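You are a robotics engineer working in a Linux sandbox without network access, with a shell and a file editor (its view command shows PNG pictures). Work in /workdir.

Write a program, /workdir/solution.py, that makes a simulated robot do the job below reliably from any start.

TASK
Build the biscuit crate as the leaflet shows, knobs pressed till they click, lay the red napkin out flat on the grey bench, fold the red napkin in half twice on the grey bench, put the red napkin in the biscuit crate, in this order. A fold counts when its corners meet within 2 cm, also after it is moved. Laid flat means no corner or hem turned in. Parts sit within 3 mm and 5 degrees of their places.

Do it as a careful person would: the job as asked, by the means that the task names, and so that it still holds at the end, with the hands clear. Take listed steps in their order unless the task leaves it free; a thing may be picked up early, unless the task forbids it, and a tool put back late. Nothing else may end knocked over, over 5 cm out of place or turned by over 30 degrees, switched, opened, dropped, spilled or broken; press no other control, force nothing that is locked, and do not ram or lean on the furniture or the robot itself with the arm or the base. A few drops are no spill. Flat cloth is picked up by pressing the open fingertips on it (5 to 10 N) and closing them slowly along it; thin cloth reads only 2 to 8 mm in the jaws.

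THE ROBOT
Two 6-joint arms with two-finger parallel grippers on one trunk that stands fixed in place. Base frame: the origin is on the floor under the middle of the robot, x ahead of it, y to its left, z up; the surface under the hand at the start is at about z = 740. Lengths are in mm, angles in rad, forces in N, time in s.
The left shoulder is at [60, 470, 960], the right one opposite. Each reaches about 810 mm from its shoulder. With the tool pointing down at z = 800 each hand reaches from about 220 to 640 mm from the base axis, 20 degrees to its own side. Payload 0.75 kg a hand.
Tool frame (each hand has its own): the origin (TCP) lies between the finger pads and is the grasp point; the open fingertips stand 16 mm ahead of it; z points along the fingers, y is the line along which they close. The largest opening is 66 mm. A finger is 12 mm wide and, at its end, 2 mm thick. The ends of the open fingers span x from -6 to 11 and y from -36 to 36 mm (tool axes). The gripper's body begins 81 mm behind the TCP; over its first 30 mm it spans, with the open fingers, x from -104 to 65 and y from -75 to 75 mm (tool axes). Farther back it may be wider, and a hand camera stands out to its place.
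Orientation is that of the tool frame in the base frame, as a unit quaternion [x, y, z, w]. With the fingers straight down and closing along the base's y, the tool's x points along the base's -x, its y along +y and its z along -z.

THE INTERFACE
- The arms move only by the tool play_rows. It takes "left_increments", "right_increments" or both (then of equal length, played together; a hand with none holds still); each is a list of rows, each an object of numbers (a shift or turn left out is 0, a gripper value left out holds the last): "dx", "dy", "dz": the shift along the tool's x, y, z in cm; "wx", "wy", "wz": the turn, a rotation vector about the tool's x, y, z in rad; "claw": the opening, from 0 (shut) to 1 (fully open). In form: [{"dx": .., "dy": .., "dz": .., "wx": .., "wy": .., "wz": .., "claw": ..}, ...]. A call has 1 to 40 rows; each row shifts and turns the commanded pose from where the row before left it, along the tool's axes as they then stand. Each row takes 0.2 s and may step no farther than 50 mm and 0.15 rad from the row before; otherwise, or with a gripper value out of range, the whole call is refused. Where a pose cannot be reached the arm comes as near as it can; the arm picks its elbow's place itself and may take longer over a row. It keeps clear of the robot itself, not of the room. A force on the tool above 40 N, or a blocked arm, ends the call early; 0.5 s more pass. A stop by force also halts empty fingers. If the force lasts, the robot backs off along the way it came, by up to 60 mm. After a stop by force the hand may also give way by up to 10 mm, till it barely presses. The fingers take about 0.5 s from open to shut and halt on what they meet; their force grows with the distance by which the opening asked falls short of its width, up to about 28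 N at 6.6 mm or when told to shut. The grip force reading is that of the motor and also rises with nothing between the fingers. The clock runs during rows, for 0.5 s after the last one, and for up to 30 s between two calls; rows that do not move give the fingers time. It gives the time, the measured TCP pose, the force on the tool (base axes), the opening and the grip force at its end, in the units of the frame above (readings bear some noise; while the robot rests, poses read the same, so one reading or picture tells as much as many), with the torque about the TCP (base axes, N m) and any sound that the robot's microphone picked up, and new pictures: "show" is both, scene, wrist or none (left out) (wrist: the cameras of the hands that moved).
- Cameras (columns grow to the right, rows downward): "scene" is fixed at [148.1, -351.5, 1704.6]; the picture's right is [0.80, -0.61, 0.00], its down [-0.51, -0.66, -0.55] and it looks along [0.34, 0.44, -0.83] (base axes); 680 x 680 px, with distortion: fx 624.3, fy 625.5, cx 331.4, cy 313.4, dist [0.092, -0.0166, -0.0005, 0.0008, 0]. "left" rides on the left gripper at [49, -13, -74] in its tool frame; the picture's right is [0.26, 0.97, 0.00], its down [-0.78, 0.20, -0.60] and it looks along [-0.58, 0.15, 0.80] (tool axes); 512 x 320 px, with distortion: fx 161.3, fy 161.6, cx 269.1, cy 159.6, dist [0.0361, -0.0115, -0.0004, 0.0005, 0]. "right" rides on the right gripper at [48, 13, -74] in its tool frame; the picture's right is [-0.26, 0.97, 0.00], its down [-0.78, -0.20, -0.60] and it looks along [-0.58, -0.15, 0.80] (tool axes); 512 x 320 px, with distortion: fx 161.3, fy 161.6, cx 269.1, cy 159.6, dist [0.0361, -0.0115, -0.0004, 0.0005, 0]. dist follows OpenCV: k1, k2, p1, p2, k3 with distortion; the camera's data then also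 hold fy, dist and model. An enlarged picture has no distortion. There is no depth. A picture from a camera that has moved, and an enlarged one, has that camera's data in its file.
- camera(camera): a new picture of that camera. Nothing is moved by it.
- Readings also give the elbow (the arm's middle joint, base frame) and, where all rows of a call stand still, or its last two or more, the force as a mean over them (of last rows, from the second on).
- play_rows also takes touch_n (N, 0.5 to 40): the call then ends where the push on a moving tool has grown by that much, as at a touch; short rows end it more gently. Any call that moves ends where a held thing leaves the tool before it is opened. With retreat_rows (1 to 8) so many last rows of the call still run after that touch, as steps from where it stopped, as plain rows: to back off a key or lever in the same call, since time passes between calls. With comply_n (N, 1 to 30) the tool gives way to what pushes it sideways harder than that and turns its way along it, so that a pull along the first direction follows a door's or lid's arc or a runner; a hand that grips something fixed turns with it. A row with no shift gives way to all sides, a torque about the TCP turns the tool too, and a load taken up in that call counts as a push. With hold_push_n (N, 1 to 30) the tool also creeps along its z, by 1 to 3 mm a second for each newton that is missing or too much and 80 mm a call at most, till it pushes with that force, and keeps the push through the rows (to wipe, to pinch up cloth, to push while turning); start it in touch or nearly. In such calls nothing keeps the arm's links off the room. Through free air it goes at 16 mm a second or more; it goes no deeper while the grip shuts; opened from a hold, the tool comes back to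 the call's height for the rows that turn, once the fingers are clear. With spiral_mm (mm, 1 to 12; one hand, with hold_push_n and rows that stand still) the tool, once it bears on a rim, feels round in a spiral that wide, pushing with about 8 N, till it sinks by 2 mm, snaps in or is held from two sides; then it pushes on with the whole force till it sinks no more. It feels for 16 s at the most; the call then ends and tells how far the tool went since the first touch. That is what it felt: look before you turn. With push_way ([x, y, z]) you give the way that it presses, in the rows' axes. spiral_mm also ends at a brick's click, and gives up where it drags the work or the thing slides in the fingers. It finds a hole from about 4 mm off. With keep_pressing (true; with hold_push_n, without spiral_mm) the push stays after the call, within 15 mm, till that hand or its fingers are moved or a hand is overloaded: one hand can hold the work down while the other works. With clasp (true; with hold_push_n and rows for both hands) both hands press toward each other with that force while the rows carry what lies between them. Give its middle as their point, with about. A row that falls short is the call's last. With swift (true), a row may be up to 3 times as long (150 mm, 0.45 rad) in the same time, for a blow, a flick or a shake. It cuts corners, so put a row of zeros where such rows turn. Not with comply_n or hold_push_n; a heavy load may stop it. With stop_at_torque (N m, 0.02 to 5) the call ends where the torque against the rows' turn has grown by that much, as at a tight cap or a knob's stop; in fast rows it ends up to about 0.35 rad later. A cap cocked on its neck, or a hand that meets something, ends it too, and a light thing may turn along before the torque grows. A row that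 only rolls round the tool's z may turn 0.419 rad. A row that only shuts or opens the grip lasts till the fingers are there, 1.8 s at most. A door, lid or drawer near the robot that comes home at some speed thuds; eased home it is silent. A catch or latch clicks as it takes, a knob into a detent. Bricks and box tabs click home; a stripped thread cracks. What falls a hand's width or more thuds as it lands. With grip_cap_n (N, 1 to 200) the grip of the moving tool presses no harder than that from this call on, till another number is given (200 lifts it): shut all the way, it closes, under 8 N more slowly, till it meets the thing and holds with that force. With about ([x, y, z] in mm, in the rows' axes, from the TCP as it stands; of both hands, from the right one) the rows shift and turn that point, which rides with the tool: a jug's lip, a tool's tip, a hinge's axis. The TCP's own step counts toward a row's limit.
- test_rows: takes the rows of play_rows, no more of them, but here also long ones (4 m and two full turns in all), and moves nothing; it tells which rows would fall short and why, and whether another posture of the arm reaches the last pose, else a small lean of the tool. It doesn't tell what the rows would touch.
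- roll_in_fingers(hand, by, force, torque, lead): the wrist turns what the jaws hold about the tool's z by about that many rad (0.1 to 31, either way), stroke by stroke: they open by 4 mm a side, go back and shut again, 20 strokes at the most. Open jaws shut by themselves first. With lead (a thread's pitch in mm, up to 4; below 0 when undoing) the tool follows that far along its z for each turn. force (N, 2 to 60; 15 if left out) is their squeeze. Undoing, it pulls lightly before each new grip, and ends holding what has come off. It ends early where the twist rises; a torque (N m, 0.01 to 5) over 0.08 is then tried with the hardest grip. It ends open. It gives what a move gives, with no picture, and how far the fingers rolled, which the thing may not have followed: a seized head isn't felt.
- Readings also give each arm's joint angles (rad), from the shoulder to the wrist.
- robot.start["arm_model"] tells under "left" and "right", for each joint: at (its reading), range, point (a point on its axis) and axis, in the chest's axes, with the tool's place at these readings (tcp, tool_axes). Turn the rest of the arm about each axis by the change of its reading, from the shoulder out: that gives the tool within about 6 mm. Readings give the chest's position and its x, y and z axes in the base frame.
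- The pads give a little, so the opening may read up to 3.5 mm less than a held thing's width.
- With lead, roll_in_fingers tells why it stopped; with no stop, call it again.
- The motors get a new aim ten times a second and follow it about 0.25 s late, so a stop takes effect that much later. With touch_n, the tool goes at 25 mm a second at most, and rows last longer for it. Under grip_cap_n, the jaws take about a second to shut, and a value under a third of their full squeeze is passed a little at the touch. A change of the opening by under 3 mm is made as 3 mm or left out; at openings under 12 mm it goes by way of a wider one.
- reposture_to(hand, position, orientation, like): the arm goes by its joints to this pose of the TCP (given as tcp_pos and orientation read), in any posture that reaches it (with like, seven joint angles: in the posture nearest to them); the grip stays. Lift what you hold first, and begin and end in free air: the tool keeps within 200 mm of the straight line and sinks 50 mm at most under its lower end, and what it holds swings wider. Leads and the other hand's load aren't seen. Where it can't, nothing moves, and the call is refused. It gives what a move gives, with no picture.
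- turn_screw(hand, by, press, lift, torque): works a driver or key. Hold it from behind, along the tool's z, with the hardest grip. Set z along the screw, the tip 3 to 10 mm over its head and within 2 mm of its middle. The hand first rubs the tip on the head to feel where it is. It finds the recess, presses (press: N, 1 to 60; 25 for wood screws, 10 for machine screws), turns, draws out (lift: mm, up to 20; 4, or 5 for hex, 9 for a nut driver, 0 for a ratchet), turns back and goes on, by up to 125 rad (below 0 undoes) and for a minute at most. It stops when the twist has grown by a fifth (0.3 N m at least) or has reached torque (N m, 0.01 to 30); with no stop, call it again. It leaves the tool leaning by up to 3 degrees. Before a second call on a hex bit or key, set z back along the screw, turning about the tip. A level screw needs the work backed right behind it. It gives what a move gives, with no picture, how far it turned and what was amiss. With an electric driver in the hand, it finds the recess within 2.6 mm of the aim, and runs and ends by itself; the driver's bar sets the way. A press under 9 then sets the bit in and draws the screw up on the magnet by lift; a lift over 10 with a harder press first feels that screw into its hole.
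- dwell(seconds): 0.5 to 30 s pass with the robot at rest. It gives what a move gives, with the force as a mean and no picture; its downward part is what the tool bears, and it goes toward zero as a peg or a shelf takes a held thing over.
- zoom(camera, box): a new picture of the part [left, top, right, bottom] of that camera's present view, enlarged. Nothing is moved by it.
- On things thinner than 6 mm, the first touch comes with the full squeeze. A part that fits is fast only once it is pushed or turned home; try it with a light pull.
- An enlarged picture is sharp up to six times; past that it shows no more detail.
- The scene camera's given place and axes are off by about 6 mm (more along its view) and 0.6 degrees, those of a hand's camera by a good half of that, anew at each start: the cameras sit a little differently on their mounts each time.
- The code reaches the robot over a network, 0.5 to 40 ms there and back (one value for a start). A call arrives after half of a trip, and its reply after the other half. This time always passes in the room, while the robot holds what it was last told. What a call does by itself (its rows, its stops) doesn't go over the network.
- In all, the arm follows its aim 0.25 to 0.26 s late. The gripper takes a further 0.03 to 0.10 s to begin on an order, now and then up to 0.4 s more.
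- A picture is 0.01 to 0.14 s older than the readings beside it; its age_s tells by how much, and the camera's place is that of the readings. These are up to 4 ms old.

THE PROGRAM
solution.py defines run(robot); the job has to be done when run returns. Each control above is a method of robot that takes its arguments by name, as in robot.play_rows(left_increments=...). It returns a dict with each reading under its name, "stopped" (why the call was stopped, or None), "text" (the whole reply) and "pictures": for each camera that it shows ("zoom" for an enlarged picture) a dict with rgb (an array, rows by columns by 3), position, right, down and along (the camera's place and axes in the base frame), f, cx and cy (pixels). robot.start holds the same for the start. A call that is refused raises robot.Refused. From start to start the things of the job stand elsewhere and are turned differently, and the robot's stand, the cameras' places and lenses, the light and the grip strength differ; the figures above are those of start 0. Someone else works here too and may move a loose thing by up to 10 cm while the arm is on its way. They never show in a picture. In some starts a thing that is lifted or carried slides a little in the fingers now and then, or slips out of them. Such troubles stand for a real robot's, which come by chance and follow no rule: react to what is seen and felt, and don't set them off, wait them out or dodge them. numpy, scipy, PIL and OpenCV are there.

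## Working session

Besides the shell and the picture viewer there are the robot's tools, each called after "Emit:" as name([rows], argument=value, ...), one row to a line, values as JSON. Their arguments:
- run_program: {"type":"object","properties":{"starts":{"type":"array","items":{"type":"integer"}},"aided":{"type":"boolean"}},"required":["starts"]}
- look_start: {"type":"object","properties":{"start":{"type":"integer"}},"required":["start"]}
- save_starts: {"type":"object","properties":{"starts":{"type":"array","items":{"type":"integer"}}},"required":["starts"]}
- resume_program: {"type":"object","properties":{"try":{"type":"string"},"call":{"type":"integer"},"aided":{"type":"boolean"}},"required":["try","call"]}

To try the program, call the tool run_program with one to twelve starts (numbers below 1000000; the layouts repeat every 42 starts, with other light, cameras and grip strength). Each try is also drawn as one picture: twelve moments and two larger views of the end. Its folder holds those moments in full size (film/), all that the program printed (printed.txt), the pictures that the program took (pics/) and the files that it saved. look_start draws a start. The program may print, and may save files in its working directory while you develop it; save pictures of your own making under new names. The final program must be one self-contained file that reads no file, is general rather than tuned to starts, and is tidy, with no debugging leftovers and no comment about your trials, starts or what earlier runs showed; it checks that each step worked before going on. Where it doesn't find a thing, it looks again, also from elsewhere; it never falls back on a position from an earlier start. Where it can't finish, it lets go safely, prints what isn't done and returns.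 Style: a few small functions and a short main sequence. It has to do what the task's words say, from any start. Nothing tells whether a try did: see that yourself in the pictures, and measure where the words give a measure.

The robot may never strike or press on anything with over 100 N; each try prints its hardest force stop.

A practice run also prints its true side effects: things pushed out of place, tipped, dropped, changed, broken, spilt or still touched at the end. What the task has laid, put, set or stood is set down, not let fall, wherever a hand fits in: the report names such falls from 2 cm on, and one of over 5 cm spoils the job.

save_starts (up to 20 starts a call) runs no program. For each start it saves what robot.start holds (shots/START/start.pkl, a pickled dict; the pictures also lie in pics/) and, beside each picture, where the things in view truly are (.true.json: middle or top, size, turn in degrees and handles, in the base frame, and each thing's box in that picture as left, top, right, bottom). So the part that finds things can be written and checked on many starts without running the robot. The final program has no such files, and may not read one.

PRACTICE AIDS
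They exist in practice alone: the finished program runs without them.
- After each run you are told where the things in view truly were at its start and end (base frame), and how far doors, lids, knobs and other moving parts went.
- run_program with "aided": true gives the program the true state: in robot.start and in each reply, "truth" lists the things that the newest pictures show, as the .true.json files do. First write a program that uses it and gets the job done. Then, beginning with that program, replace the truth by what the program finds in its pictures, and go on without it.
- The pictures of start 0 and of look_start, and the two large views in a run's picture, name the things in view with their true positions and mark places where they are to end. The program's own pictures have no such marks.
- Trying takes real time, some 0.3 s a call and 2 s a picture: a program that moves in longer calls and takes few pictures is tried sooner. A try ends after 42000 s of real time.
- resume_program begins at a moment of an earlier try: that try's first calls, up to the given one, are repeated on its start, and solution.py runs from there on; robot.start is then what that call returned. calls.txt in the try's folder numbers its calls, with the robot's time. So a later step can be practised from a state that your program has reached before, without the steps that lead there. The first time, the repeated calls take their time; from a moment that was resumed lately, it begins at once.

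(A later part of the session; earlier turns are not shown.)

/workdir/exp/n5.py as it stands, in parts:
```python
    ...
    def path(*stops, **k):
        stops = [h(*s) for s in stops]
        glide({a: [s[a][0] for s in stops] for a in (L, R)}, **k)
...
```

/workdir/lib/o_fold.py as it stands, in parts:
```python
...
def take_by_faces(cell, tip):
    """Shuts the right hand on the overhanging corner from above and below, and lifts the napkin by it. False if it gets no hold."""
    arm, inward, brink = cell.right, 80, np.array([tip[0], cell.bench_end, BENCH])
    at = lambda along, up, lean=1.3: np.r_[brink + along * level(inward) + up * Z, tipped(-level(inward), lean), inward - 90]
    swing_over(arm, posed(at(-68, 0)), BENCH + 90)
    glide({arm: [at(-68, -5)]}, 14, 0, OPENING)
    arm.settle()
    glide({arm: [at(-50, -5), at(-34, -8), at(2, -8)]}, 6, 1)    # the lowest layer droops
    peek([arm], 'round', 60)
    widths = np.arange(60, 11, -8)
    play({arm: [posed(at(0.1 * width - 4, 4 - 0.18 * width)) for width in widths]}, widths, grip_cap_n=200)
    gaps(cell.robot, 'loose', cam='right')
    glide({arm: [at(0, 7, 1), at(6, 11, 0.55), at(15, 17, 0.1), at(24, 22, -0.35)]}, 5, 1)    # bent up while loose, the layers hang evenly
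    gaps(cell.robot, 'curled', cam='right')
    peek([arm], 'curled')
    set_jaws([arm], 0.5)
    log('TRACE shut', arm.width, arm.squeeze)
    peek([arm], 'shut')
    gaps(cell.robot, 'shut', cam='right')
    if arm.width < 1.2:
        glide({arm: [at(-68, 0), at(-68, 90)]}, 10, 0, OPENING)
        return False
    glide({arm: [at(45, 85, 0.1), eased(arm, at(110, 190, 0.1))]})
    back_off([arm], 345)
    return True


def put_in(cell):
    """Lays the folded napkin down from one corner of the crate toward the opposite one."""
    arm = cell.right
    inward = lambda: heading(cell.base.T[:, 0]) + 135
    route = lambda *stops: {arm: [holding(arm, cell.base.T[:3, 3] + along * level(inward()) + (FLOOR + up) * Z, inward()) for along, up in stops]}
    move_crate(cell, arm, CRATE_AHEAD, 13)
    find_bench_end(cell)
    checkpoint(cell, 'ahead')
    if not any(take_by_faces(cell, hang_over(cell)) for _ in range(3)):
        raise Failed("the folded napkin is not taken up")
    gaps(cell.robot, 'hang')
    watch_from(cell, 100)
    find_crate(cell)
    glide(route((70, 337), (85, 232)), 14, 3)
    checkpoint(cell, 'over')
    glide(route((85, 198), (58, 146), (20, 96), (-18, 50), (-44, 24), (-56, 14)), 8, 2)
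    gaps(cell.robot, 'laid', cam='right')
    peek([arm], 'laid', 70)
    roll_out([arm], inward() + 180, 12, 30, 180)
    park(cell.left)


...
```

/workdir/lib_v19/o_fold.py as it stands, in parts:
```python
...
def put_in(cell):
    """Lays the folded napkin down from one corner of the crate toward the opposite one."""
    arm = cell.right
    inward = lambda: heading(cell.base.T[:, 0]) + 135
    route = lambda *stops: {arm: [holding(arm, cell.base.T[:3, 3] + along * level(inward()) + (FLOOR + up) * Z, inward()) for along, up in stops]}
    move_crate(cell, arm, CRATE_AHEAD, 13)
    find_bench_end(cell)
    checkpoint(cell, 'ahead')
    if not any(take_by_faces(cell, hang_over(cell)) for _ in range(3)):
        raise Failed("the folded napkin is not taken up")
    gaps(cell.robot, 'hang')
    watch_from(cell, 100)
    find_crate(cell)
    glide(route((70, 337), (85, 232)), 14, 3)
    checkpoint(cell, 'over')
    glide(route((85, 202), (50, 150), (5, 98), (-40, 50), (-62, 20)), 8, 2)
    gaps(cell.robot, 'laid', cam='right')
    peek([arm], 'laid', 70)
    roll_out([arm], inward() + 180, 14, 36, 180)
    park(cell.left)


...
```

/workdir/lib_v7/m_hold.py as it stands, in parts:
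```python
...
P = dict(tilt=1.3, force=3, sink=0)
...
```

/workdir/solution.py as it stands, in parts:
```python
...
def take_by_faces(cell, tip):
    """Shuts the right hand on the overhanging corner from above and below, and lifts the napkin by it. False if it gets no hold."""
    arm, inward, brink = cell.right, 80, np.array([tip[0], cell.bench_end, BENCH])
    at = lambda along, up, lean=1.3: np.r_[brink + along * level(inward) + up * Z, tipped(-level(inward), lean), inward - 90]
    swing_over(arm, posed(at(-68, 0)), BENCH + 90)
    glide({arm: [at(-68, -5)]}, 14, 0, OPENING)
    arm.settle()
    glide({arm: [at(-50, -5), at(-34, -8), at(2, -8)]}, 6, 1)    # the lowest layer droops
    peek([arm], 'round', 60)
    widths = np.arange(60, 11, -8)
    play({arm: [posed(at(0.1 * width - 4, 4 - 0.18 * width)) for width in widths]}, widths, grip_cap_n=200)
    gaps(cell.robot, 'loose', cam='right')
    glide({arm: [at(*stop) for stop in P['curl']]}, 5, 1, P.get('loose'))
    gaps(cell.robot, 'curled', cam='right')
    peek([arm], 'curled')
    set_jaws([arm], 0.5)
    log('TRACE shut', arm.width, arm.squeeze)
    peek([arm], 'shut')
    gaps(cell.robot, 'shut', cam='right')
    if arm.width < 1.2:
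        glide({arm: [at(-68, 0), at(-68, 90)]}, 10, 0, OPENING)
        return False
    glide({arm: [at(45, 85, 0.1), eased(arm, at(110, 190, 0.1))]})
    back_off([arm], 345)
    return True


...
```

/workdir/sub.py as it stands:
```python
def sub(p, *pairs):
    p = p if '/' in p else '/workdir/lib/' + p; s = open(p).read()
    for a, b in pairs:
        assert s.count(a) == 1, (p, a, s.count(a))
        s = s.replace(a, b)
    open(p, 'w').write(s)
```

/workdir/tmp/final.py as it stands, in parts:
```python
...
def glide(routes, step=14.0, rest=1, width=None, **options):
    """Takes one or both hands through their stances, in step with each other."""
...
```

```bash
cd /workdir && cat lib/m_hold.py
```

```text
# ---------------------------------------------------------------- holding the napkin
# A stance is a tool pose as six numbers that can be blended: the place of the fingertips,
# the hand's lean (a level rotation vector) and its turn about the upright (degrees).

TIPS = frame([3.75, 0, TIP])             # the middle of the fingers' ends, in the tool's frame
HOVER = BENCH + 115
BRINK = 256.0                            # fingertips are set down beyond this, clear of the bench's edge
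LEANS = np.arange(-0.72, 0.73, 0.08)
DEPTH = 30.0                             # how much of a single hem a hand takes
GRIPS = {1: 2.0, 2: 2.3, 4: 3.0}         # the opening that holds so many layers without creasing them


def side_of(arm):
    return 1 if arm.side == "left" else -1


def tipped(toward, angle):
    """The lean that takes the hand's body toward a level direction."""
    return angle * np.cross(Z, toward)[:2]


def posed(stance):
    return frame(stance[:3], rotation([*stance[3:5], 0]) @ pointing_down(stance[5])) @ inv(TIPS)


def within_roll(arm, point, yaw, limit=180):
    """The turn about the upright as the wrist has to reach it, with the hand at a point."""
    waist = heading(point - arm.shoulder)
    return waist + np.clip(wrap(yaw - waist), -limit, limit)


def stance_of(arm):
    axes, point = arm.goal[:3, :3], (arm.goal @ TIPS)[:3, 3]
    lean = unit(np.cross(-Z, axes[:, 2])) * np.arccos(np.clip(-axes[2, 2], -1, 1))
    return np.r_[point, lean[:2], within_roll(arm, point, heading(-rotation(-lean) @ axes[:, 0]))]


def moved(stance, by):
    return stance + np.r_[by, 0, 0, 0]


def eased(arm, stance):
    """The stance with the hand leaning back toward its shoulder as far as the arm needs."""
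    def effort(tilt):
        q = arm.posture(posed(stance + tilt * back))
        return np.inf if q is None else strain(q) + 3 * tilt ** 2
    back = np.r_[0, 0, 0, np.cross(level(heading(stance[:3] - arm.shoulder)), Z)]
    return stance + min(np.arange(0, 1.4, 0.06), key=effort) * back


def holding(arm, point, inward, lean=(0, 0)):
    """A stance with the fingertips at a point and the inner finger toward a heading."""
    return eased(arm, np.r_[point, lean, within_roll(arm, np.array(point), inward - 90 * arm.inner, 160)])


def at_height(arm, height):
    now = stance_of(arm)
    return eased(arm, moved(now, (BENCH + height - now[2]) * Z))


def unblocked(arms):
    """After a stop: cloth that shifts in the fingers is no reason to break off, but anything else is."""
    arm = next(iter(arms))
    if "left the tool" not in arm.stopped:
        raise Failed("a hand has met something")
    return arm


def glide(routes, step=14.0, rest=1, width=None, **options):
    """Takes one or both hands through their stances, in step with each other."""
    paths = {arm: [stance_of(arm)] for arm in routes}
    for stops in zip(*routes.values()):
        changes = [np.abs(stop - path[-1]) for stop, path in zip(stops, paths.values())]
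        count = 1 + int(max(max(np.linalg.norm(d[:3]) / step, np.hypot(*d[3:5]) / 0.08, d[5] / 6) for d in changes))
        for stop, path in zip(stops, paths.values()):
            path += list(np.linspace(path[-1], stop, count + 1)[1:])
    paths = {arm: [posed(s) for s in path[1:] + path[-1:] * rest] for arm, path in paths.items()}
    while not play(paths, width, **options):
        arm = unblocked(paths)
        done = np.argmin([np.linalg.norm(gap(arm.pose, T)[:3]) for T in paths[arm]])
        paths = {arm: path[done:] for arm, path in paths.items()}


def bear(arms, force):
    """Has the fingertips, which rest on something, press on it with this force."""
    aims = {}
    for arm in arms:
        start, arm.goal = arm.aim, shifted(arm.goal, (arm.pose[2, 3] - arm.goal[2, 3]) * Z)
        arm.aims([arm.goal], False)
        step = gap(start, arm.leaning(-force * Z))
        aims[arm] = [nudged(start, k * step) for k in (0, 0.25, 0.5, 0.75, 1, 1)]
    send({arm: [arm.goal] for arm in arms}, aims)


def come_near(stances, width):
    glide({arm: [moved(stance, 12 * Z)] for arm, stance in stances.items()}, width=width)
    for arm in stances:
        arm.settle()


def touch(stances):
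    """Sets the fingertips down afresh, wherever they stand."""
    glide({arm: [moved(stance_of(arm), max(stance[2] + 7 - stance_of(arm)[2], 0) * Z), moved(stance, 7 * Z), moved(stance, -5 * Z)]
           for arm, stance in stances.items()}, 3, 2)


def lift_off(arms, height, **options):
    for arm in arms:
        arm.trim = np.zeros(6)
    glide({arm: [moved(stance_of(arm), k ** 1.6 * height * Z) for k in np.linspace(0.2, 1, 6)] for arm in arms}, rest=0, **options)


def back_off(arms, height=100):
    glide({arm: [at_height(arm, max(height, stance_of(arm)[2] - BENCH))] for arm in arms}, 20, 0)


def footing(cell, arm, spot, inward, opening, inners=(1, -1), leans=LEANS, floor=0.0):
    """The easiest way to set both fingertips on the bench round a spot, in line with a heading:
    its cost, the stance, and which finger is ahead."""
    hand, ways = hand_points(opening), [(np.inf, None, 0)]
    for inner, lean in itertools.product(inners, leans if spot[0] - abs(level(inward)[0]) * opening / 2 > BRINK else ()):
        stance = np.r_[spot[:2], BENCH + floor + 2 + 5 * abs(lean), lean * level(inward)[:2], within_roll(arm, spot, inward - 90 * inner)]
        cost = 4 * lean ** 2 + column(arm, posed(stance), HOVER)[0]
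        clear = all(between_hands(shifted(posed(stance), up * Z), cell.other(arm).goal) > 8 for up in (0, 55, 115))
        if cost < ways[-1][0] and clear and cell.room_over(apply(posed(stance), hand[hand[:, 2] < -5])) > 8:
            ways.append((cost, stance, inner))
    return ways[-1]


def tilted(arm, stance, slope):
    """The stance with the inner fingertip raised and the outer one lowered."""
    return stance + np.r_[0, 0, 0, tipped(-arm.inner * level(stance[5] + 90), slope), 0]


def tip_height(arm, finger):
    """How high the inner (1) or the outer (-1) fingertip is."""
    return apply(arm.pose @ TIPS, finger * arm.inner * (arm.width / 2 + 1) * Y)[2]


def straddle(stances, opening, layers):
    """Presses the outer fingertip of each hand on the bench and the inner one on the cloth, having felt how high each is.
    Gives how much higher the inner one is set."""
    come_near(stances, opening)
    touch({arm: tilted(arm, stance, (3 + 0.7 * layers) / opening) for arm, stance in stances.items()})
    bench = {arm: tip_height(arm, -1) for arm in stances}
    stances = {arm: moved(stance, (bench[arm] - BENCH) * Z) for arm, stance in stances.items()}
    touch({arm: tilted(arm, stance, (0.7 * layers - 2.5) / opening) for arm, stance in stances.items()})
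    rises = {arm: np.clip(tip_height(arm, 1) - bench[arm] + (0.7 if layers == 1 else -0.25), 0, 7) for arm in stances}
    touch({arm: tilted(arm, stance, rises[arm] / opening) for arm, stance in stances.items()})
    bear(stances, {1: 6, 2: 14, 4: 10}[layers])
    log('  straddle', *[np.array([bench[a] - BENCH, rises[a] - 0.7, tip_height(a, -1) - bench[a], tip_height(a, 1) - bench[a]]) for a in stances])
    return rises


def set_jaws(arms, width, only=None):
    """Works the fingers, or only those of some hands, while the hands stay as they are.
    Cloth that shifts in the fingers may stop this and end the hands' push, which is then given again."""
    goals, aims = {arm: [arm.goal] for arm in arms}, {arm: arm.aim for arm in arms}
    hold = lambda rows, jaws: send(goals, {arm: [arm.aim] + [aims[arm]] * rows for arm in arms}, width, jaws, grip_cap_n=200)
    jaws = list(only or arms)
    for _ in range(3):
        if not jaws or hold(1, jaws):
            return
        log('   jaws stopped', width, [arm.width for arm in arms])
        hold(2, [])
        jaws = [arm for arm in jaws if abs(arm.width - max(width, 2)) > 3]


def gather(rises, opening, layers):
    """Nearly shuts each hand with both fingertips kept down, while it drifts toward the inner one."""
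    starts = {arm: (tilted(arm, stance_of(arm), -rise / opening), arm.trim) for arm, rise in rises.items()}
    drift, narrowest, last = (0.25, 0.55 * opening, 14) if layers == 1 else (0.5, 10, 7)
    pose = lambda arm, w: posed(moved(tilted(arm, starts[arm][0], rises[arm] / max(w, narrowest)),
                                      (opening - w) * drift * arm.inner * level(starts[arm][0][5] + 90)))
    for _ in range(4):
        widths = np.r_[np.arange(max(arm.width for arm in rises) - 4, last + 2, -4), last]
        for arm in rises:
            arm.trim = starts[arm][1]
        if play({arm: [pose(arm, w) for w in widths] for arm in rises}, widths, False, grip_cap_n=200) or "force" in arm.stopped:
            return


def clamp(arms, width):
    """Shuts the hands on the cloth. A fold that stands across the jaws is let loose once, so that it tips over."""
    set_jaws(arms, width)
    log('  clamp', [(arm.width, arm.squeeze) for arm in arms])
    for arm in arms:
        if arm.width > max(width, 2) + 4:
            log('  JAM', arm.side, arm.width)
            set_jaws(arms, min(arm.width + 5, OPENING), [arm])
            set_jaws(arms, width, [arm])


def nip(stances, opening, layers):
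    """Presses the open fingertips on the cloth and shuts them slowly, so that a ridge rises between them."""
    come_near(stances, opening)
    touch(stances)
    bear(stances, 6)
    for width in np.arange(opening - 4, 12, -4):
        set_jaws(stances, width)
    clamp(stances, GRIPS[layers])
    w = [arm.width for arm in stances] #D
    lift_off(stances, 30, grip_cap_n=2 + 3 * layers)
    log('  PINCHED', w, [arm.width for arm in stances], [arm.squeeze for arm in stances])


def scoop(cell, hems, depth=DEPTH, layers=1, inners=None, leans=None):
    """Takes the napkin by a place on its edge for each hand (given with the heading into the cloth): one finger pins it,
    the other slides in over the bench and pushes the edge up against the first. False if an edge is not there."""
    opening = min(depth + 16, OPENING)

    def plan(arm, point, inners):
        inward = hems[arm][1]
        spot = point + (depth + 1 - opening / 2) * level(inward)
        cost, stance, arm.inner = footing(cell, arm, spot, inward, opening, inners, leans[arm] if leans else LEANS)
        log('  plan', arm.side, cost, stance, arm.inner)
        return stance

    stances = {arm: plan(arm, hems[arm][0], [inners[arm]] if inners else (1, -1)) for arm in hems}
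    if any(stance is None for stance in stances.values()):
        return False
    for arm, stance in stances.items():
        swing_over(arm, posed(stance), HOVER)
    glide({arm: [moved(stance, 55 * Z)] for arm, stance in stances.items()}, 20, 2, OPENING)
    edges = {arm: look_with(cell, arm, hem[0], 60).edge(*hem) for arm, hem in hems.items()}
    log('  edges', *hems.values(), *edges.values())
    stances = {arm: None if edge is None else plan(arm, edge, [arm.inner]) for arm, edge in edges.items()}
    if any(stance is None for stance in stances.values()):
        back_off(hems)
        return False
    gather(straddle(stances, opening, layers), opening, layers)
    peek(hems, 'g', 28)
    clamp(hems, GRIPS[layers])
    w = [arm.width for arm in hems] #D
    lift_off(hems, 24, grip_cap_n=2 + 3 * layers)
    log('  SCOOPED', depth, w, [arm.width for arm in hems], [arm.squeeze for arm in hems])
    peek(hems, 'up')
    return True


def pluck(cell, arm, spot, floor=0.0):
    """Pinches the napkin up from above. False if the hand cannot get there."""
    ways = (footing(cell, arm, spot, inward, 34, floor=floor) for inward in cell.chance.uniform(0, 180, 4))
    _, stance, arm.inner = min(ways, key=lambda way: way[0])
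    if stance is None:
        return False
    swing_over(arm, posed(stance), HOVER + 10 * floor)
    nip({arm: stance}, 34, 1)
    return True


def got_hold(*arms):
    """Whether each of the hands feels cloth between its fingers. If not, they let go."""
    if all(arm.squeeze > 0.25 for arm in arms):
        return True
    let_go(*arms)
    return False


def let_go(*arms):
    """Opens the hands just over the bench, so that what they hold springs out flat."""
    if any(stance_of(arm)[2] > BENCH + 45 for arm in arms):
        glide({arm: [at_height(arm, 28)] for arm in arms}, 10)
    any(play({arm: [arm.goal] * 3 for arm in arms}, 60, grip_cap_n=200) for _ in range(2))
    back_off(arms)


def roll_out(arms, ahead, far, opening=50.0, clear=100):
    """Opens the hands low over the bench while the rear finger goes on toward a heading and tips the held hem over."""
    shares, paths = np.array([0.1, 0.25, 0.45, 0.7, 1, 1]), {}
    widths = 5 + (opening - 5) * np.minimum(1.5 * shares, 1)
    for arm in arms:
        front = arm.goal[:3, 1] * (arm.goal[:3, 1] @ level(ahead)) * [1, 1, 0]
        paths[arm] = [posed(eased(arm, moved(stance_of(arm), k * (far * level(ahead) + 6 * Z) + w / 2 * front))) for k, w in zip(shares, widths)]
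    while not play(paths, widths, grip_cap_n=200):
        unblocked(arms)
        paths, widths = {arm: path[-3:] for arm, path in paths.items()}, widths[-3:]
    back_off(arms, clear)


def slide(routes, force=1.5):
    """Sets the shut fingertips of one or both hands on the napkin, and draws it along through their stances."""
    for arm, route in routes.items():
        swing_over(arm, posed(route[0]), HOVER)
    firsts = {arm: route[0] for arm, route in routes.items()}
    come_near(firsts, 0)
    touch(firsts)
    bear(routes, force)
    glide({arm: [moved(stance, (stance_of(arm)[2] - route[0][2]) * Z) for stance in route[1:]] for arm, route in routes.items()}, 7)
    lift_off(routes, 40)
    back_off(routes)


def stroke(stances, hover=HOVER):
    """Smooths corners down, given a stance on the tip of each: the shut fingertips come out along the diagonal and sink on to the tip."""
    at = lambda arm, back, up: moved(stances[arm], back * arm.inner * level(stances[arm][5] + 90) + up * Z)
    for arm in stances:
        swing_over(arm, posed(at(arm, 42, 0)), hover)
    come_near({arm: at(arm, 42, 0) for arm in stances}, 0)
    glide({arm: [at(arm, back, up) for back, up in ((42, 6), (22, 4), (8, 1), (4, -2))] for arm in stances}, 5)
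    lift_off(stances, 40)
    back_off(stances, hover - BENCH)
```

```bash
cd /workdir && cat > tmp/e.py <<'EOF'
import sys; sys.path.insert(0,'/workdir')
from sub import sub
sub('lib/o_fold.py',
("""    glide({arm: [at(*stop) for stop in P['curl']]}, 5, 1, P.get('loose'))
""","""    glide({arm: [at(0, 7, 1), at(6, 11, 0.55), at(15, 17, 0.1), at(24, 22, -0.35)]}, 5, 1)    # bent up while loose, the layers hang evenly
"""),
("(85, 202), (50, 150), (5, 98), (-40, 50), (-62, 20)","(85, 198), (58, 146), (20, 96), (-18, 50), (-44, 24), (-56, 14)"),
("inward() + 180, 14, 36, 180","inward() + 180, 12, 30, 180"))
EOF
python3 tmp/e.py; grep -n "P\[" lib/[a-z]_*.py; grep -n "P.get" lib/[a-z]_*.py; cat t41.py; grep PARAMS runs/16[34]*/log.txt
```

```text
lib/l_napkin.py:22:    return cv2.remap(np.float32(chart), np.float32((points[..., :2] - MAP[0, 0, :2]) / DOT), None, cv2.INTER_LINEAR)
lib/l_napkin.py:56:        self.points = MAP[self.mask]
lib/l_napkin.py:63:        return ndimage.gaussian_filter1d(MAP[pixels[:, 1], pixels[:, 0]], 2, axis=0, mode="wrap")
lib/l_napkin.py:89:        found = [(float(d), frame(p, turn(Z, 4 * (k % 90)))) for d, p, k in zip(least[best], MAP[window][best], which[best])]
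lib/l_napkin.py:96:        return MAP[0, 0, :2] + DOT * middles[(share > least) & (share < 1.45)]
lib/l_napkin.py:164:    region = np.abs(apply(inv(cell.base.T), MAP)[..., :2]).max(2) < 108 if floor else MAP[..., 1] > cell.bench_end
lib/n_flat.py:151:    inside = MAP[cv2.erode(np.uint8(look.mask), disc(22)) > 0]
lib/o_fold.py:166:    cell.bench_end, ys = -np.inf, MAP[:, 0, 1]
lib/o_fold.py:169:        seen = look.free & (np.abs(MAP[..., 0] - LANE) < 70)
exec(open('t31.py').read())
find_crate=lambda c: None
def ahead(c): c.place_crate(CRATE_AHEAD); c.room_over=relief(c.things); return c
tryit('ahead', lambda c: move_crate(c,c.right,CRATE_AHEAD,13))
tryit('back', lambda c: move_crate(ahead(c),c.right,CRATE_ASIDE,13))
def packet(tip,inw): 
    return np.array([tip+165*level(inw+45),tip,tip+165*level(inw-45),tip+233*level(inw)])
for end in (-580,-570,-515,-525):
    def go(c):
        ahead(c); c.bench_end=end
        seq=[packet(TIP_AT+[-20,-30,0],115),packet(np.array([LANE,-405,741]),90),packet(np.array([LANE,end-36,741]),90)]
        globals()['laid_corners']=lambda *a: seq.pop(0)
        return hang_over(c)
    tryit(('hang',end),go)
    for x in (-25,-10,0,10,25):
        def go(c):
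            ahead(c); c.bench_end=end; globals()['set_jaws']=lambda *a: None
            r=take_by_faces(c,np.array([LANE+x,end-36,741.])); return r
        tryit(('take',end,x),go)
def find_bench_end(c): look_over(c,c.right,(LANE,-510),170); c.bench_end=-574
hang_over=lambda c:np.array([LANE,-610,741.])
neat=lambda *a: True
for d in itertools.product((-13,13),(-13,13),(-8,8)):
    look_with=lambda cell,arm,middle,half,floor=0: FL(sq(cell.base.T[0,3]-450+5,cell.base.T[1,3]-12,0,170,170))
    def go(c):
        c.place_crate(frame(CRATE_AHEAD[:3,3]+[.99*d[0],.99*d[1],0],turn(Z,-3+d[2]))); put_in(c); s=stance_of(c.right); tidy_in_crate(c); return s.round(2).tolist()
    tryit(('put',d),go)
got_hold=lambda *a: True
class PL:
    def __init__(s,mid,area=27000):
        s.mask=np.abs(MAP[...,:2]-mid).max(2)<83; s.points=MAP[s.mask]; s.area=area
for k in range(6):
    def go(c):
        ahead(c); c.chance=np.random.default_rng(k); n=[0]
        t0=trail
        def lic(c): back_off([c.right],180); look_over(c,c.right,c.base.T[:3,3],140,FLOOR+3); return PL((638,-375),27000*(k<4 and not n[0]))
        def tr(*a): t0(*a); n[0]+=1
        globals().update(look_in_crate=lic, find_napkin=lambda c,near: (park(*c.arms),PL((450,0) if n[0] else (368,-490)))[1], trail=tr)
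        try: start_over(c)
        finally: globals().update(trail=t0)
        return n
    tryit(('over',k),go)
runs/163_start78/log.txt:   0 #0 PARAMS {'from': '158_start78/ahead918.pkl', 'call': 947, 'do': 'd_f5.py', 'oracle': 70, 'tip': [368.4, -620, 741], 'lay': [[[85, 198], [58, 146], [20, 96], [-18, 50], [-44, 24], [-56, 14]]], 'roll': [12, 30], 'curl': [[0, 7, 1.0], [6, 11, 0.55], [15, 17, 0.1], [24, 22, -0.35]]}
runs/164_start78/log.txt:   0 #0 PARAMS {'from': '158_start78/ahead918.pkl', 'call': 947, 'do': 'd_f5.py', 'oracle': 70, 'tip': [378, -620, 741], 'lay': [[[85, 198], [58, 146], [20, 96], [-18, 50], [-44, 24], [-56, 14]]], 'roll': [12, 30], 'curl': [[0, 7, 1.0], [6, 11, 0.55], [15, 17, 0.1], [24, 22, -0.35]]}
```

```bash
cd /workdir && cat lib/j_crate.py
```

```text
# ---------------------------------------------------------------- sides and rails

CRATE_AT = frame([398, 72, BENCH], turn(Z, -3))      # where the left arm reaches all of the crate
CARRY = BENCH + 165                                  # with the tool this high, what it carries clears the crate


def strain(q):
    """How awkward a posture is: near a joint's end, with the elbow stretched, or with the wrist straight."""
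    room = np.minimum(q - LIMITS[:, 0], LIMITS[:, 1] - q)
    straight = np.interp(abs(q[4]), [0, 0.25, 0.5], [20, 1.5, 0])
    return 10 * np.maximum(0.25 - room, 0).sum() + 3 * max(1.0 - q[2], 0) + straight + 0.5 * (q[4] < 0) + 0.1 * abs(q[5])


def column(arm, T, top):
    """The strain of going straight down to T from the height top, and the posture up there."""
    start = arm.posture(T)
    postures = None if start is None else arm.postures(line(T, shifted(T, (top - T[2, 3]) * Z), step=45), start)
    return (np.inf, None) if postures is None else (max(map(strain, [start] + postures)), postures[-1])


def swing_over(arm, T, top):
    cost, q = column(arm, T, top)
    if q is None:
        raise Failed(f"the {arm.side} arm cannot reach {T[:3, 3].round()}")
    arm.swing(shifted(T, (top - T[2, 3]) * Z), q)


def grip_height(part):
    return 32.0 if part.shape is RAIL else part.shape.corners[:, 2].max() - 14


def wall_holds(part):
    """The ways to hold a side or a rail in its middle, leaning along it, each with a cost."""
    return [((lean / 18) ** 2, frame(grip_height(part) * Z, turn(Y, lean) @ pointing_down(flip)) @ frame(-3 * X))
            for flip in (0, 180) for lean in range(-40, 41, 5)]


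def cheapest(arm, ways):
    """Of ways (cost, tool pose at the start, at the end, ...), the one that is easiest for the arm."""
    def effort(way):
        (a, first), (b, last) = (column(arm, T, max(CARRY, T[2, 3] + 50)) for T in way[1:3])
        return way[0] + a + b + (0.3 * np.abs(first - last).max() if np.isfinite(a + b) else 0)
    cost, best = min(((effort(way), way) for way in ways), key=lambda pair: pair[0])
    log('plan', cost, best[0])
    if not np.isfinite(cost):
        raise Failed(f"a part of the crate is out of the {arm.side} arm's reach")
    return best


def watch_from(cell, bearing):
    """Turns a hand's camera on the crate: the left one from the left, else the right one."""
    cell.watcher = cell.left if bearing > 0 else cell.right
    middle = cell.base.T[:3, 3] + 40 * Z
    views = (400, bearing, 36), (450, bearing, 55), (560, bearing, 40), (620, heading(cell.watcher.shoulder - middle), 36)
    poses = [aimed(cell.watcher, middle, *view) for view in views]
    cell.watcher.swing(next((T for T in poses if cell.watcher.posture(T) is not None), poses[0]))


def find_crate(cell):
    """Checks that the crate is where it was, and looks for it if it is not."""
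    base, arm = cell.base, cell.watcher
    for attempt in range(4):
        before = base.expect(base.T, (8, 8, 0), (0, 0, 3)).T
        cell.fit(cell.views([base.corners], cell.arms if attempt > 1 else [arm], scene=attempt > 0), [base], (12,) + NEAR)
        log('crate', attempt, base.share, deg(gap(before, base.T))[[0, 1, 5]])
        if base.share > 0.3:
            return cell.place_crate(base.T)
        cell.place_crate(before)
        picture, eye = (arm.camera.shoot(), arm.eye(arm.joints)) if attempt == 1 else (cell.scene.shoot(), cell.scene_eye)
        search(picture, eye, [base, *cell.built], 140, range(-45, 45, 3))
    raise Failed("the crate is not to be seen")


def crate_holds(cell):
    """Where the crate, as far as it is built, can be held to draw it along."""
    if not cell.built:
        return [(0, frame([-PITCH, y, 45], pointing_down(yaw))) for y in (-PITCH, PITCH) for yaw in (0, 90, -90)]
    tops = {tuple(place[:2, 3]): (part, place) for part, place in cell.built.items() if part.shape is not KNOB}
    return [(cost, place @ hold) for part, place in tops.values() for cost, hold in wall_holds(part)]


def move_crate(cell, arm, goal, within):
    """Draws the crate over the bench while the other hand watches, going past the goal by as much as it lags."""
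    base, bearing = cell.base, -110 if arm is cell.left else 100
    arrived = lambda: np.all(np.abs(gap(base.T, goal)[[0, 1, 5]]) < [within, within, within / 90])
    park(arm)
    watch_from(cell, bearing)
    find_crate(cell)
    for _ in range(5):
        log('move', deg(gap(base.T, goal))[[0, 1, 5]])
        if arrived():
            return
        hold = cheapest(arm, [(cost, base.T @ hold, goal @ hold, hold) for cost, hold in crate_holds(cell)])[3]
        swing_over(arm, base.T @ hold, CARRY + 15)
        arm.move(shifted(base.T @ hold, 60 * Z), width=46, rest=1)
        before = base.T
        find_crate(cell)
        if np.linalg.norm(gap(before, base.T)[:3]) < 8:
            arm.move(base.T @ hold, step=8, rest=1)
            arm.grip(0, 4)
            rep(arm, 'post')
            for _ in range(4):
                if arrived() or arm.width < 3:
                    break
                start, step = arm.goal @ inv(hold), gap(base.T, goal) * [1, 1, 0, 0, 0, 1]
                arm.play([T @ hold for T in line(start, nudged(start, step), step=np.clip(np.linalg.norm(step) / 30, 5, 10))])
                cell.place_crate(frame((arm.pose @ inv(hold))[:3, 3] * [1, 1, 0] + BENCH * Z, goal[:3, :3]))
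                if np.linalg.norm(step) > 150:
                    watch_from(cell, bearing)
                find_crate(cell)
                log('  dragged', deg(gap(base.T, goal))[[0, 1, 5]], arm.force)
            arm.relax()
            arm.grip(46)
        arm.rise(CARRY + 15)
        find_crate(cell)
    raise Failed("the crate does not come to where it is needed")


def keep_in_reach(cell):
    """Draws the crate back if it has been moved."""
    if np.any(np.abs(gap(cell.base.T, CRATE_AT)[[0, 1, 5]]) > [30, 30, 0.25]):
        move_crate(cell, cell.left, CRATE_AT, 9)


def take_part(cell, part, hold, opening):
    """Lifts a side or a rail off the board. Gives the tool's pose on it."""
    arm = cell.left
    swing_over(arm, part.T @ hold, CARRY)
    arm.move(shifted(part.T @ hold, 60 * Z), width=opening, rest=1)
    arm.settle()
    part.expect(part.T, (3, 3, 0), (0.2, 0, 1))
    views = cell.views([part.corners], [arm], scene=False)
    cell.fit(views, [part])
    draw('take', views, [part], cell.things)
    log('take', part.share, deg(gap(part.prior, part.T)))
    if part.share < 0.2:
        part.T = part.prior
        raise Failed("a side or a rail is not where it was")
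    arm.move(shifted(part.T @ hold, 40 * Z), part.T @ hold, step=8, rest=1)
    arm.grip(0, 4)
    rep(arm, 'shut')
    hold = inv(part.T) @ arm.pose
    hold[1, 3] = 0
    arm.rise(arm.goal[2, 3] + 25, 6)
    arm.rise(CARRY + 25)
    rep(arm, 'lifted')
    check_grip(arm)
    return hold


def check_grip(arm):
    arm.read(arm.robot.dwell(seconds=0.5))
    if arm.width < 2.5:
        raise Failed("a part has slipped out of the fingers")


def best_fit(cell, views, part, starts, shift, tilt, enough=1.0):
    """Fits a part from each of some poses till one fit is good enough, and keeps the best."""
    fits = []
    for T in starts:
        cell.fit([(picture, Guess(eye.T, None, 0.5, 0.1)) for picture, eye in views], [part.expect(T, shift, tilt)], (14,) + NEAR)
        fits.append((part.share, part.T))
        if part.share > enough:
            break
    log('   best fit', [round(f[0], 2) for f in fits])
    share, part.T = max(fits, key=lambda pair: pair[0])
    return share


def find_part(cell, part, places):
    """Looks for a side or a rail that has been moved or has fallen: at each of some places, and then round them."""
    arm, alike = cell.left, [thing for thing in cell.things if thing is not part and thing.shape.colour == part.shape.colour]
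    for T, wide in [(T, wide) for wide in (False, True) for T in places]:
        arm.swing(aimed(arm, T[:3, 3], 330, heading(arm.shoulder - T[:3, 3]), 62))
        arm.grip(OPENING, 1)
        views, starts = cell.views([T[:3, 3] + block(*[np.multiply([-1, 1], 140 + 90 * wide)] * 2, [20])], [arm]), []
        for tilt in (0, 30, -30) + (90, -90) * wide:
            part.T = T @ frame(R=turn(X, tilt))
            if wide:
                search(views[1][0], views[1][1].T, [part], 130, range(-90, 90, 5), alike)
            starts += [part.T] + [part.T @ frame(20 * Z, turn(Y, slant)) for slant in (-11, 0, 11) if not wide and not tilt]
        share = best_fit(cell, views, part, starts, 8, (12, 4, 4), 0.55)
        draw('find', views, [part], cell.things)
        log('find part', share, part.T[:3, 3], part.T[:3, 2])
        if share > 0.3:
            return
    raise Failed("a side or a rail is not to be seen")


def watch_part(cell, part, hold):
    """Looks at the part in the left hand and at the crate. Gives the tool's pose on the part."""
    arm, base = cell.left, cell.base
    check_grip(arm)
    part.T = arm.pose @ inv(hold)
    ends = [apply(part.T, block([x - 25, x + 25], [-20, 20], [-50, 40])) for x in (-105, 105)]
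    views = cell.views(ends + [np.vstack([part.corners, base.corners])], [cell.right], scene=False)
    fit_both = lambda: cell.fit(views, [part.expect(part.T, (4, 1, 4), (0.7, 3, 0.7)), base.expect(base.T, (3, 3, 0), (0, 0, 1))])
    fit_both()
    if part.share < 0.4:                 # it may have slid in the fingers
        slides = [frame(hold[:3, 3] - down * Z, turn(Y, twist)) @ frame(-hold[:3, 3]) for down in (0, 12, 22) for twist in (0, -12, 12, -24, 24)]
        if best_fit(cell, views, part, [part.prior @ slide for slide in slides], (6, 1, 6), (0.7, 5, 0.7), 0.5) < 0.2:
            part.T = arm.pose @ inv(hold)
        fit_both()
    cell.place_crate(base.T)
    if base.share < 0.25:
        find_crate(cell)
    draw('watch', views, [part, base], cell.things)
    log('  watch', part.share, base.share, 'part', deg(gap(part.prior, part.T)), 'base', deg(gap(base.prior, base.T))[[0, 1, 5]], 'err', gap(arm.goal, arm.pose)[:3], 'F', arm.force)
    return inv(part.T) @ arm.pose


def misfit(part, seat):
    """How far each end of a side or a rail is from its place, in the place's axes."""
    ends = np.array([-PITCH * X, PITCH * X])
    return apply(inv(seat) @ part.T, ends) - ends


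def wiggle(arm, radius, twist):
    T = arm.goal
    circles = [np.r_[radius * min(1, a / 540) * level(a), 0, 0, twist * np.sin(np.radians(0.6 * a))] for a in range(0, 1080, 45)]
    arm.play([nudged(T, step) for step in circles] + [T, T], lead=False)


def fit_part(cell, part, place, bearing):
    """Takes a side or a rail from the board and lowers it into its place (given in the base's frame)."""
    arm = cell.left
    opening, entry = (28, PEG_TOP - POST_TOP) if part.shape is RAIL else (20, POST_TOP - FLOOR)
    places = (place, place @ frame(R=turn(Z, 180)))
    if part.T[2, 2] < 0.7:
        raise Failed("a side or a rail has fallen over")
    keep_in_reach(cell)
    hold, place = cheapest(arm, [(cost, part.T @ hold, cell.base.T @ p @ hold, hold, p) for cost, hold in wall_holds(part) for p in places])[3:]
    hold = take_part(cell, part, hold, opening)
    watch_from(cell, bearing)
    over = lambda up: shifted(cell.base.T @ place @ hold, up * Z)
    highest = lambda: misfit(part, cell.base.T @ place)[:, 2].max()
    swing_over(arm, over(0), max(CARRY, over(PEG_TOP - place[2, 3] + 35)[2, 3]))
    for _ in range(8):
        for up, step in ((PEG_TOP - place[2, 3] + 14, 8), (entry + 6, 4)):
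            arm.move(over(arm.goal[2, 3] - over(0)[2, 3] - 5), over(up), step=step, rest=1)
            arm.settle()
            hold = watch_part(cell, part, hold)
            log('   misfit', up, misfit(part, cell.base.T @ place).ravel())
        arm.move(over(entry + 4), over(entry - 10), step=2, rest=2)
        hold = watch_part(cell, part, hold)
        log('   misfit in', misfit(part, cell.base.T @ place).ravel())
        if highest() > entry - 4.5:
            wiggle(arm, 2.5, 0.01)
            hold = watch_part(cell, part, hold)
            log('   misfit wiggled', misfit(part, cell.base.T @ place).ravel())
        if highest() <= entry - 4.5:
            arm.move(over(entry - 13), over(-4), step=4, rest=2)
            hold = watch_part(cell, part, hold)
            log('   misfit down', misfit(part, cell.base.T @ place).ravel())
            if highest() < 2.5:
                break
        arm.rise(over(PEG_TOP - place[2, 3] + 35)[2, 3], 6)
    else:
        raise Failed("a side or a rail does not go into its place")
    arm.relax(1)
    arm.grip(opening + 4)
    arm.rise(CARRY)
    cell.built[part] = place
    cell.place_crate(cell.base.T)


def build_walls(cell, parts):
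    green, cream, red, other_green, rail, other_rail = parts
    for part, x, y in ((cream, 1, 0), (red, -1, 0), (green, 0, 1), (other_green, 0, -1), (rail, 0, 1), (other_rail, 0, -1)):
        log('== part', part.shape.colour, x, y)
        place = frame([x * PITCH, y * PITCH, POST_TOP if part.shape is RAIL else FLOOR], turn(Z, 90 * x))
        haunts = part.T, cell.base.T @ place
        persist(cell, lambda _: fit_part(cell, part, place, -70 if x < 0 else -110), 4, lambda _: find_part(cell, part, haunts))
```

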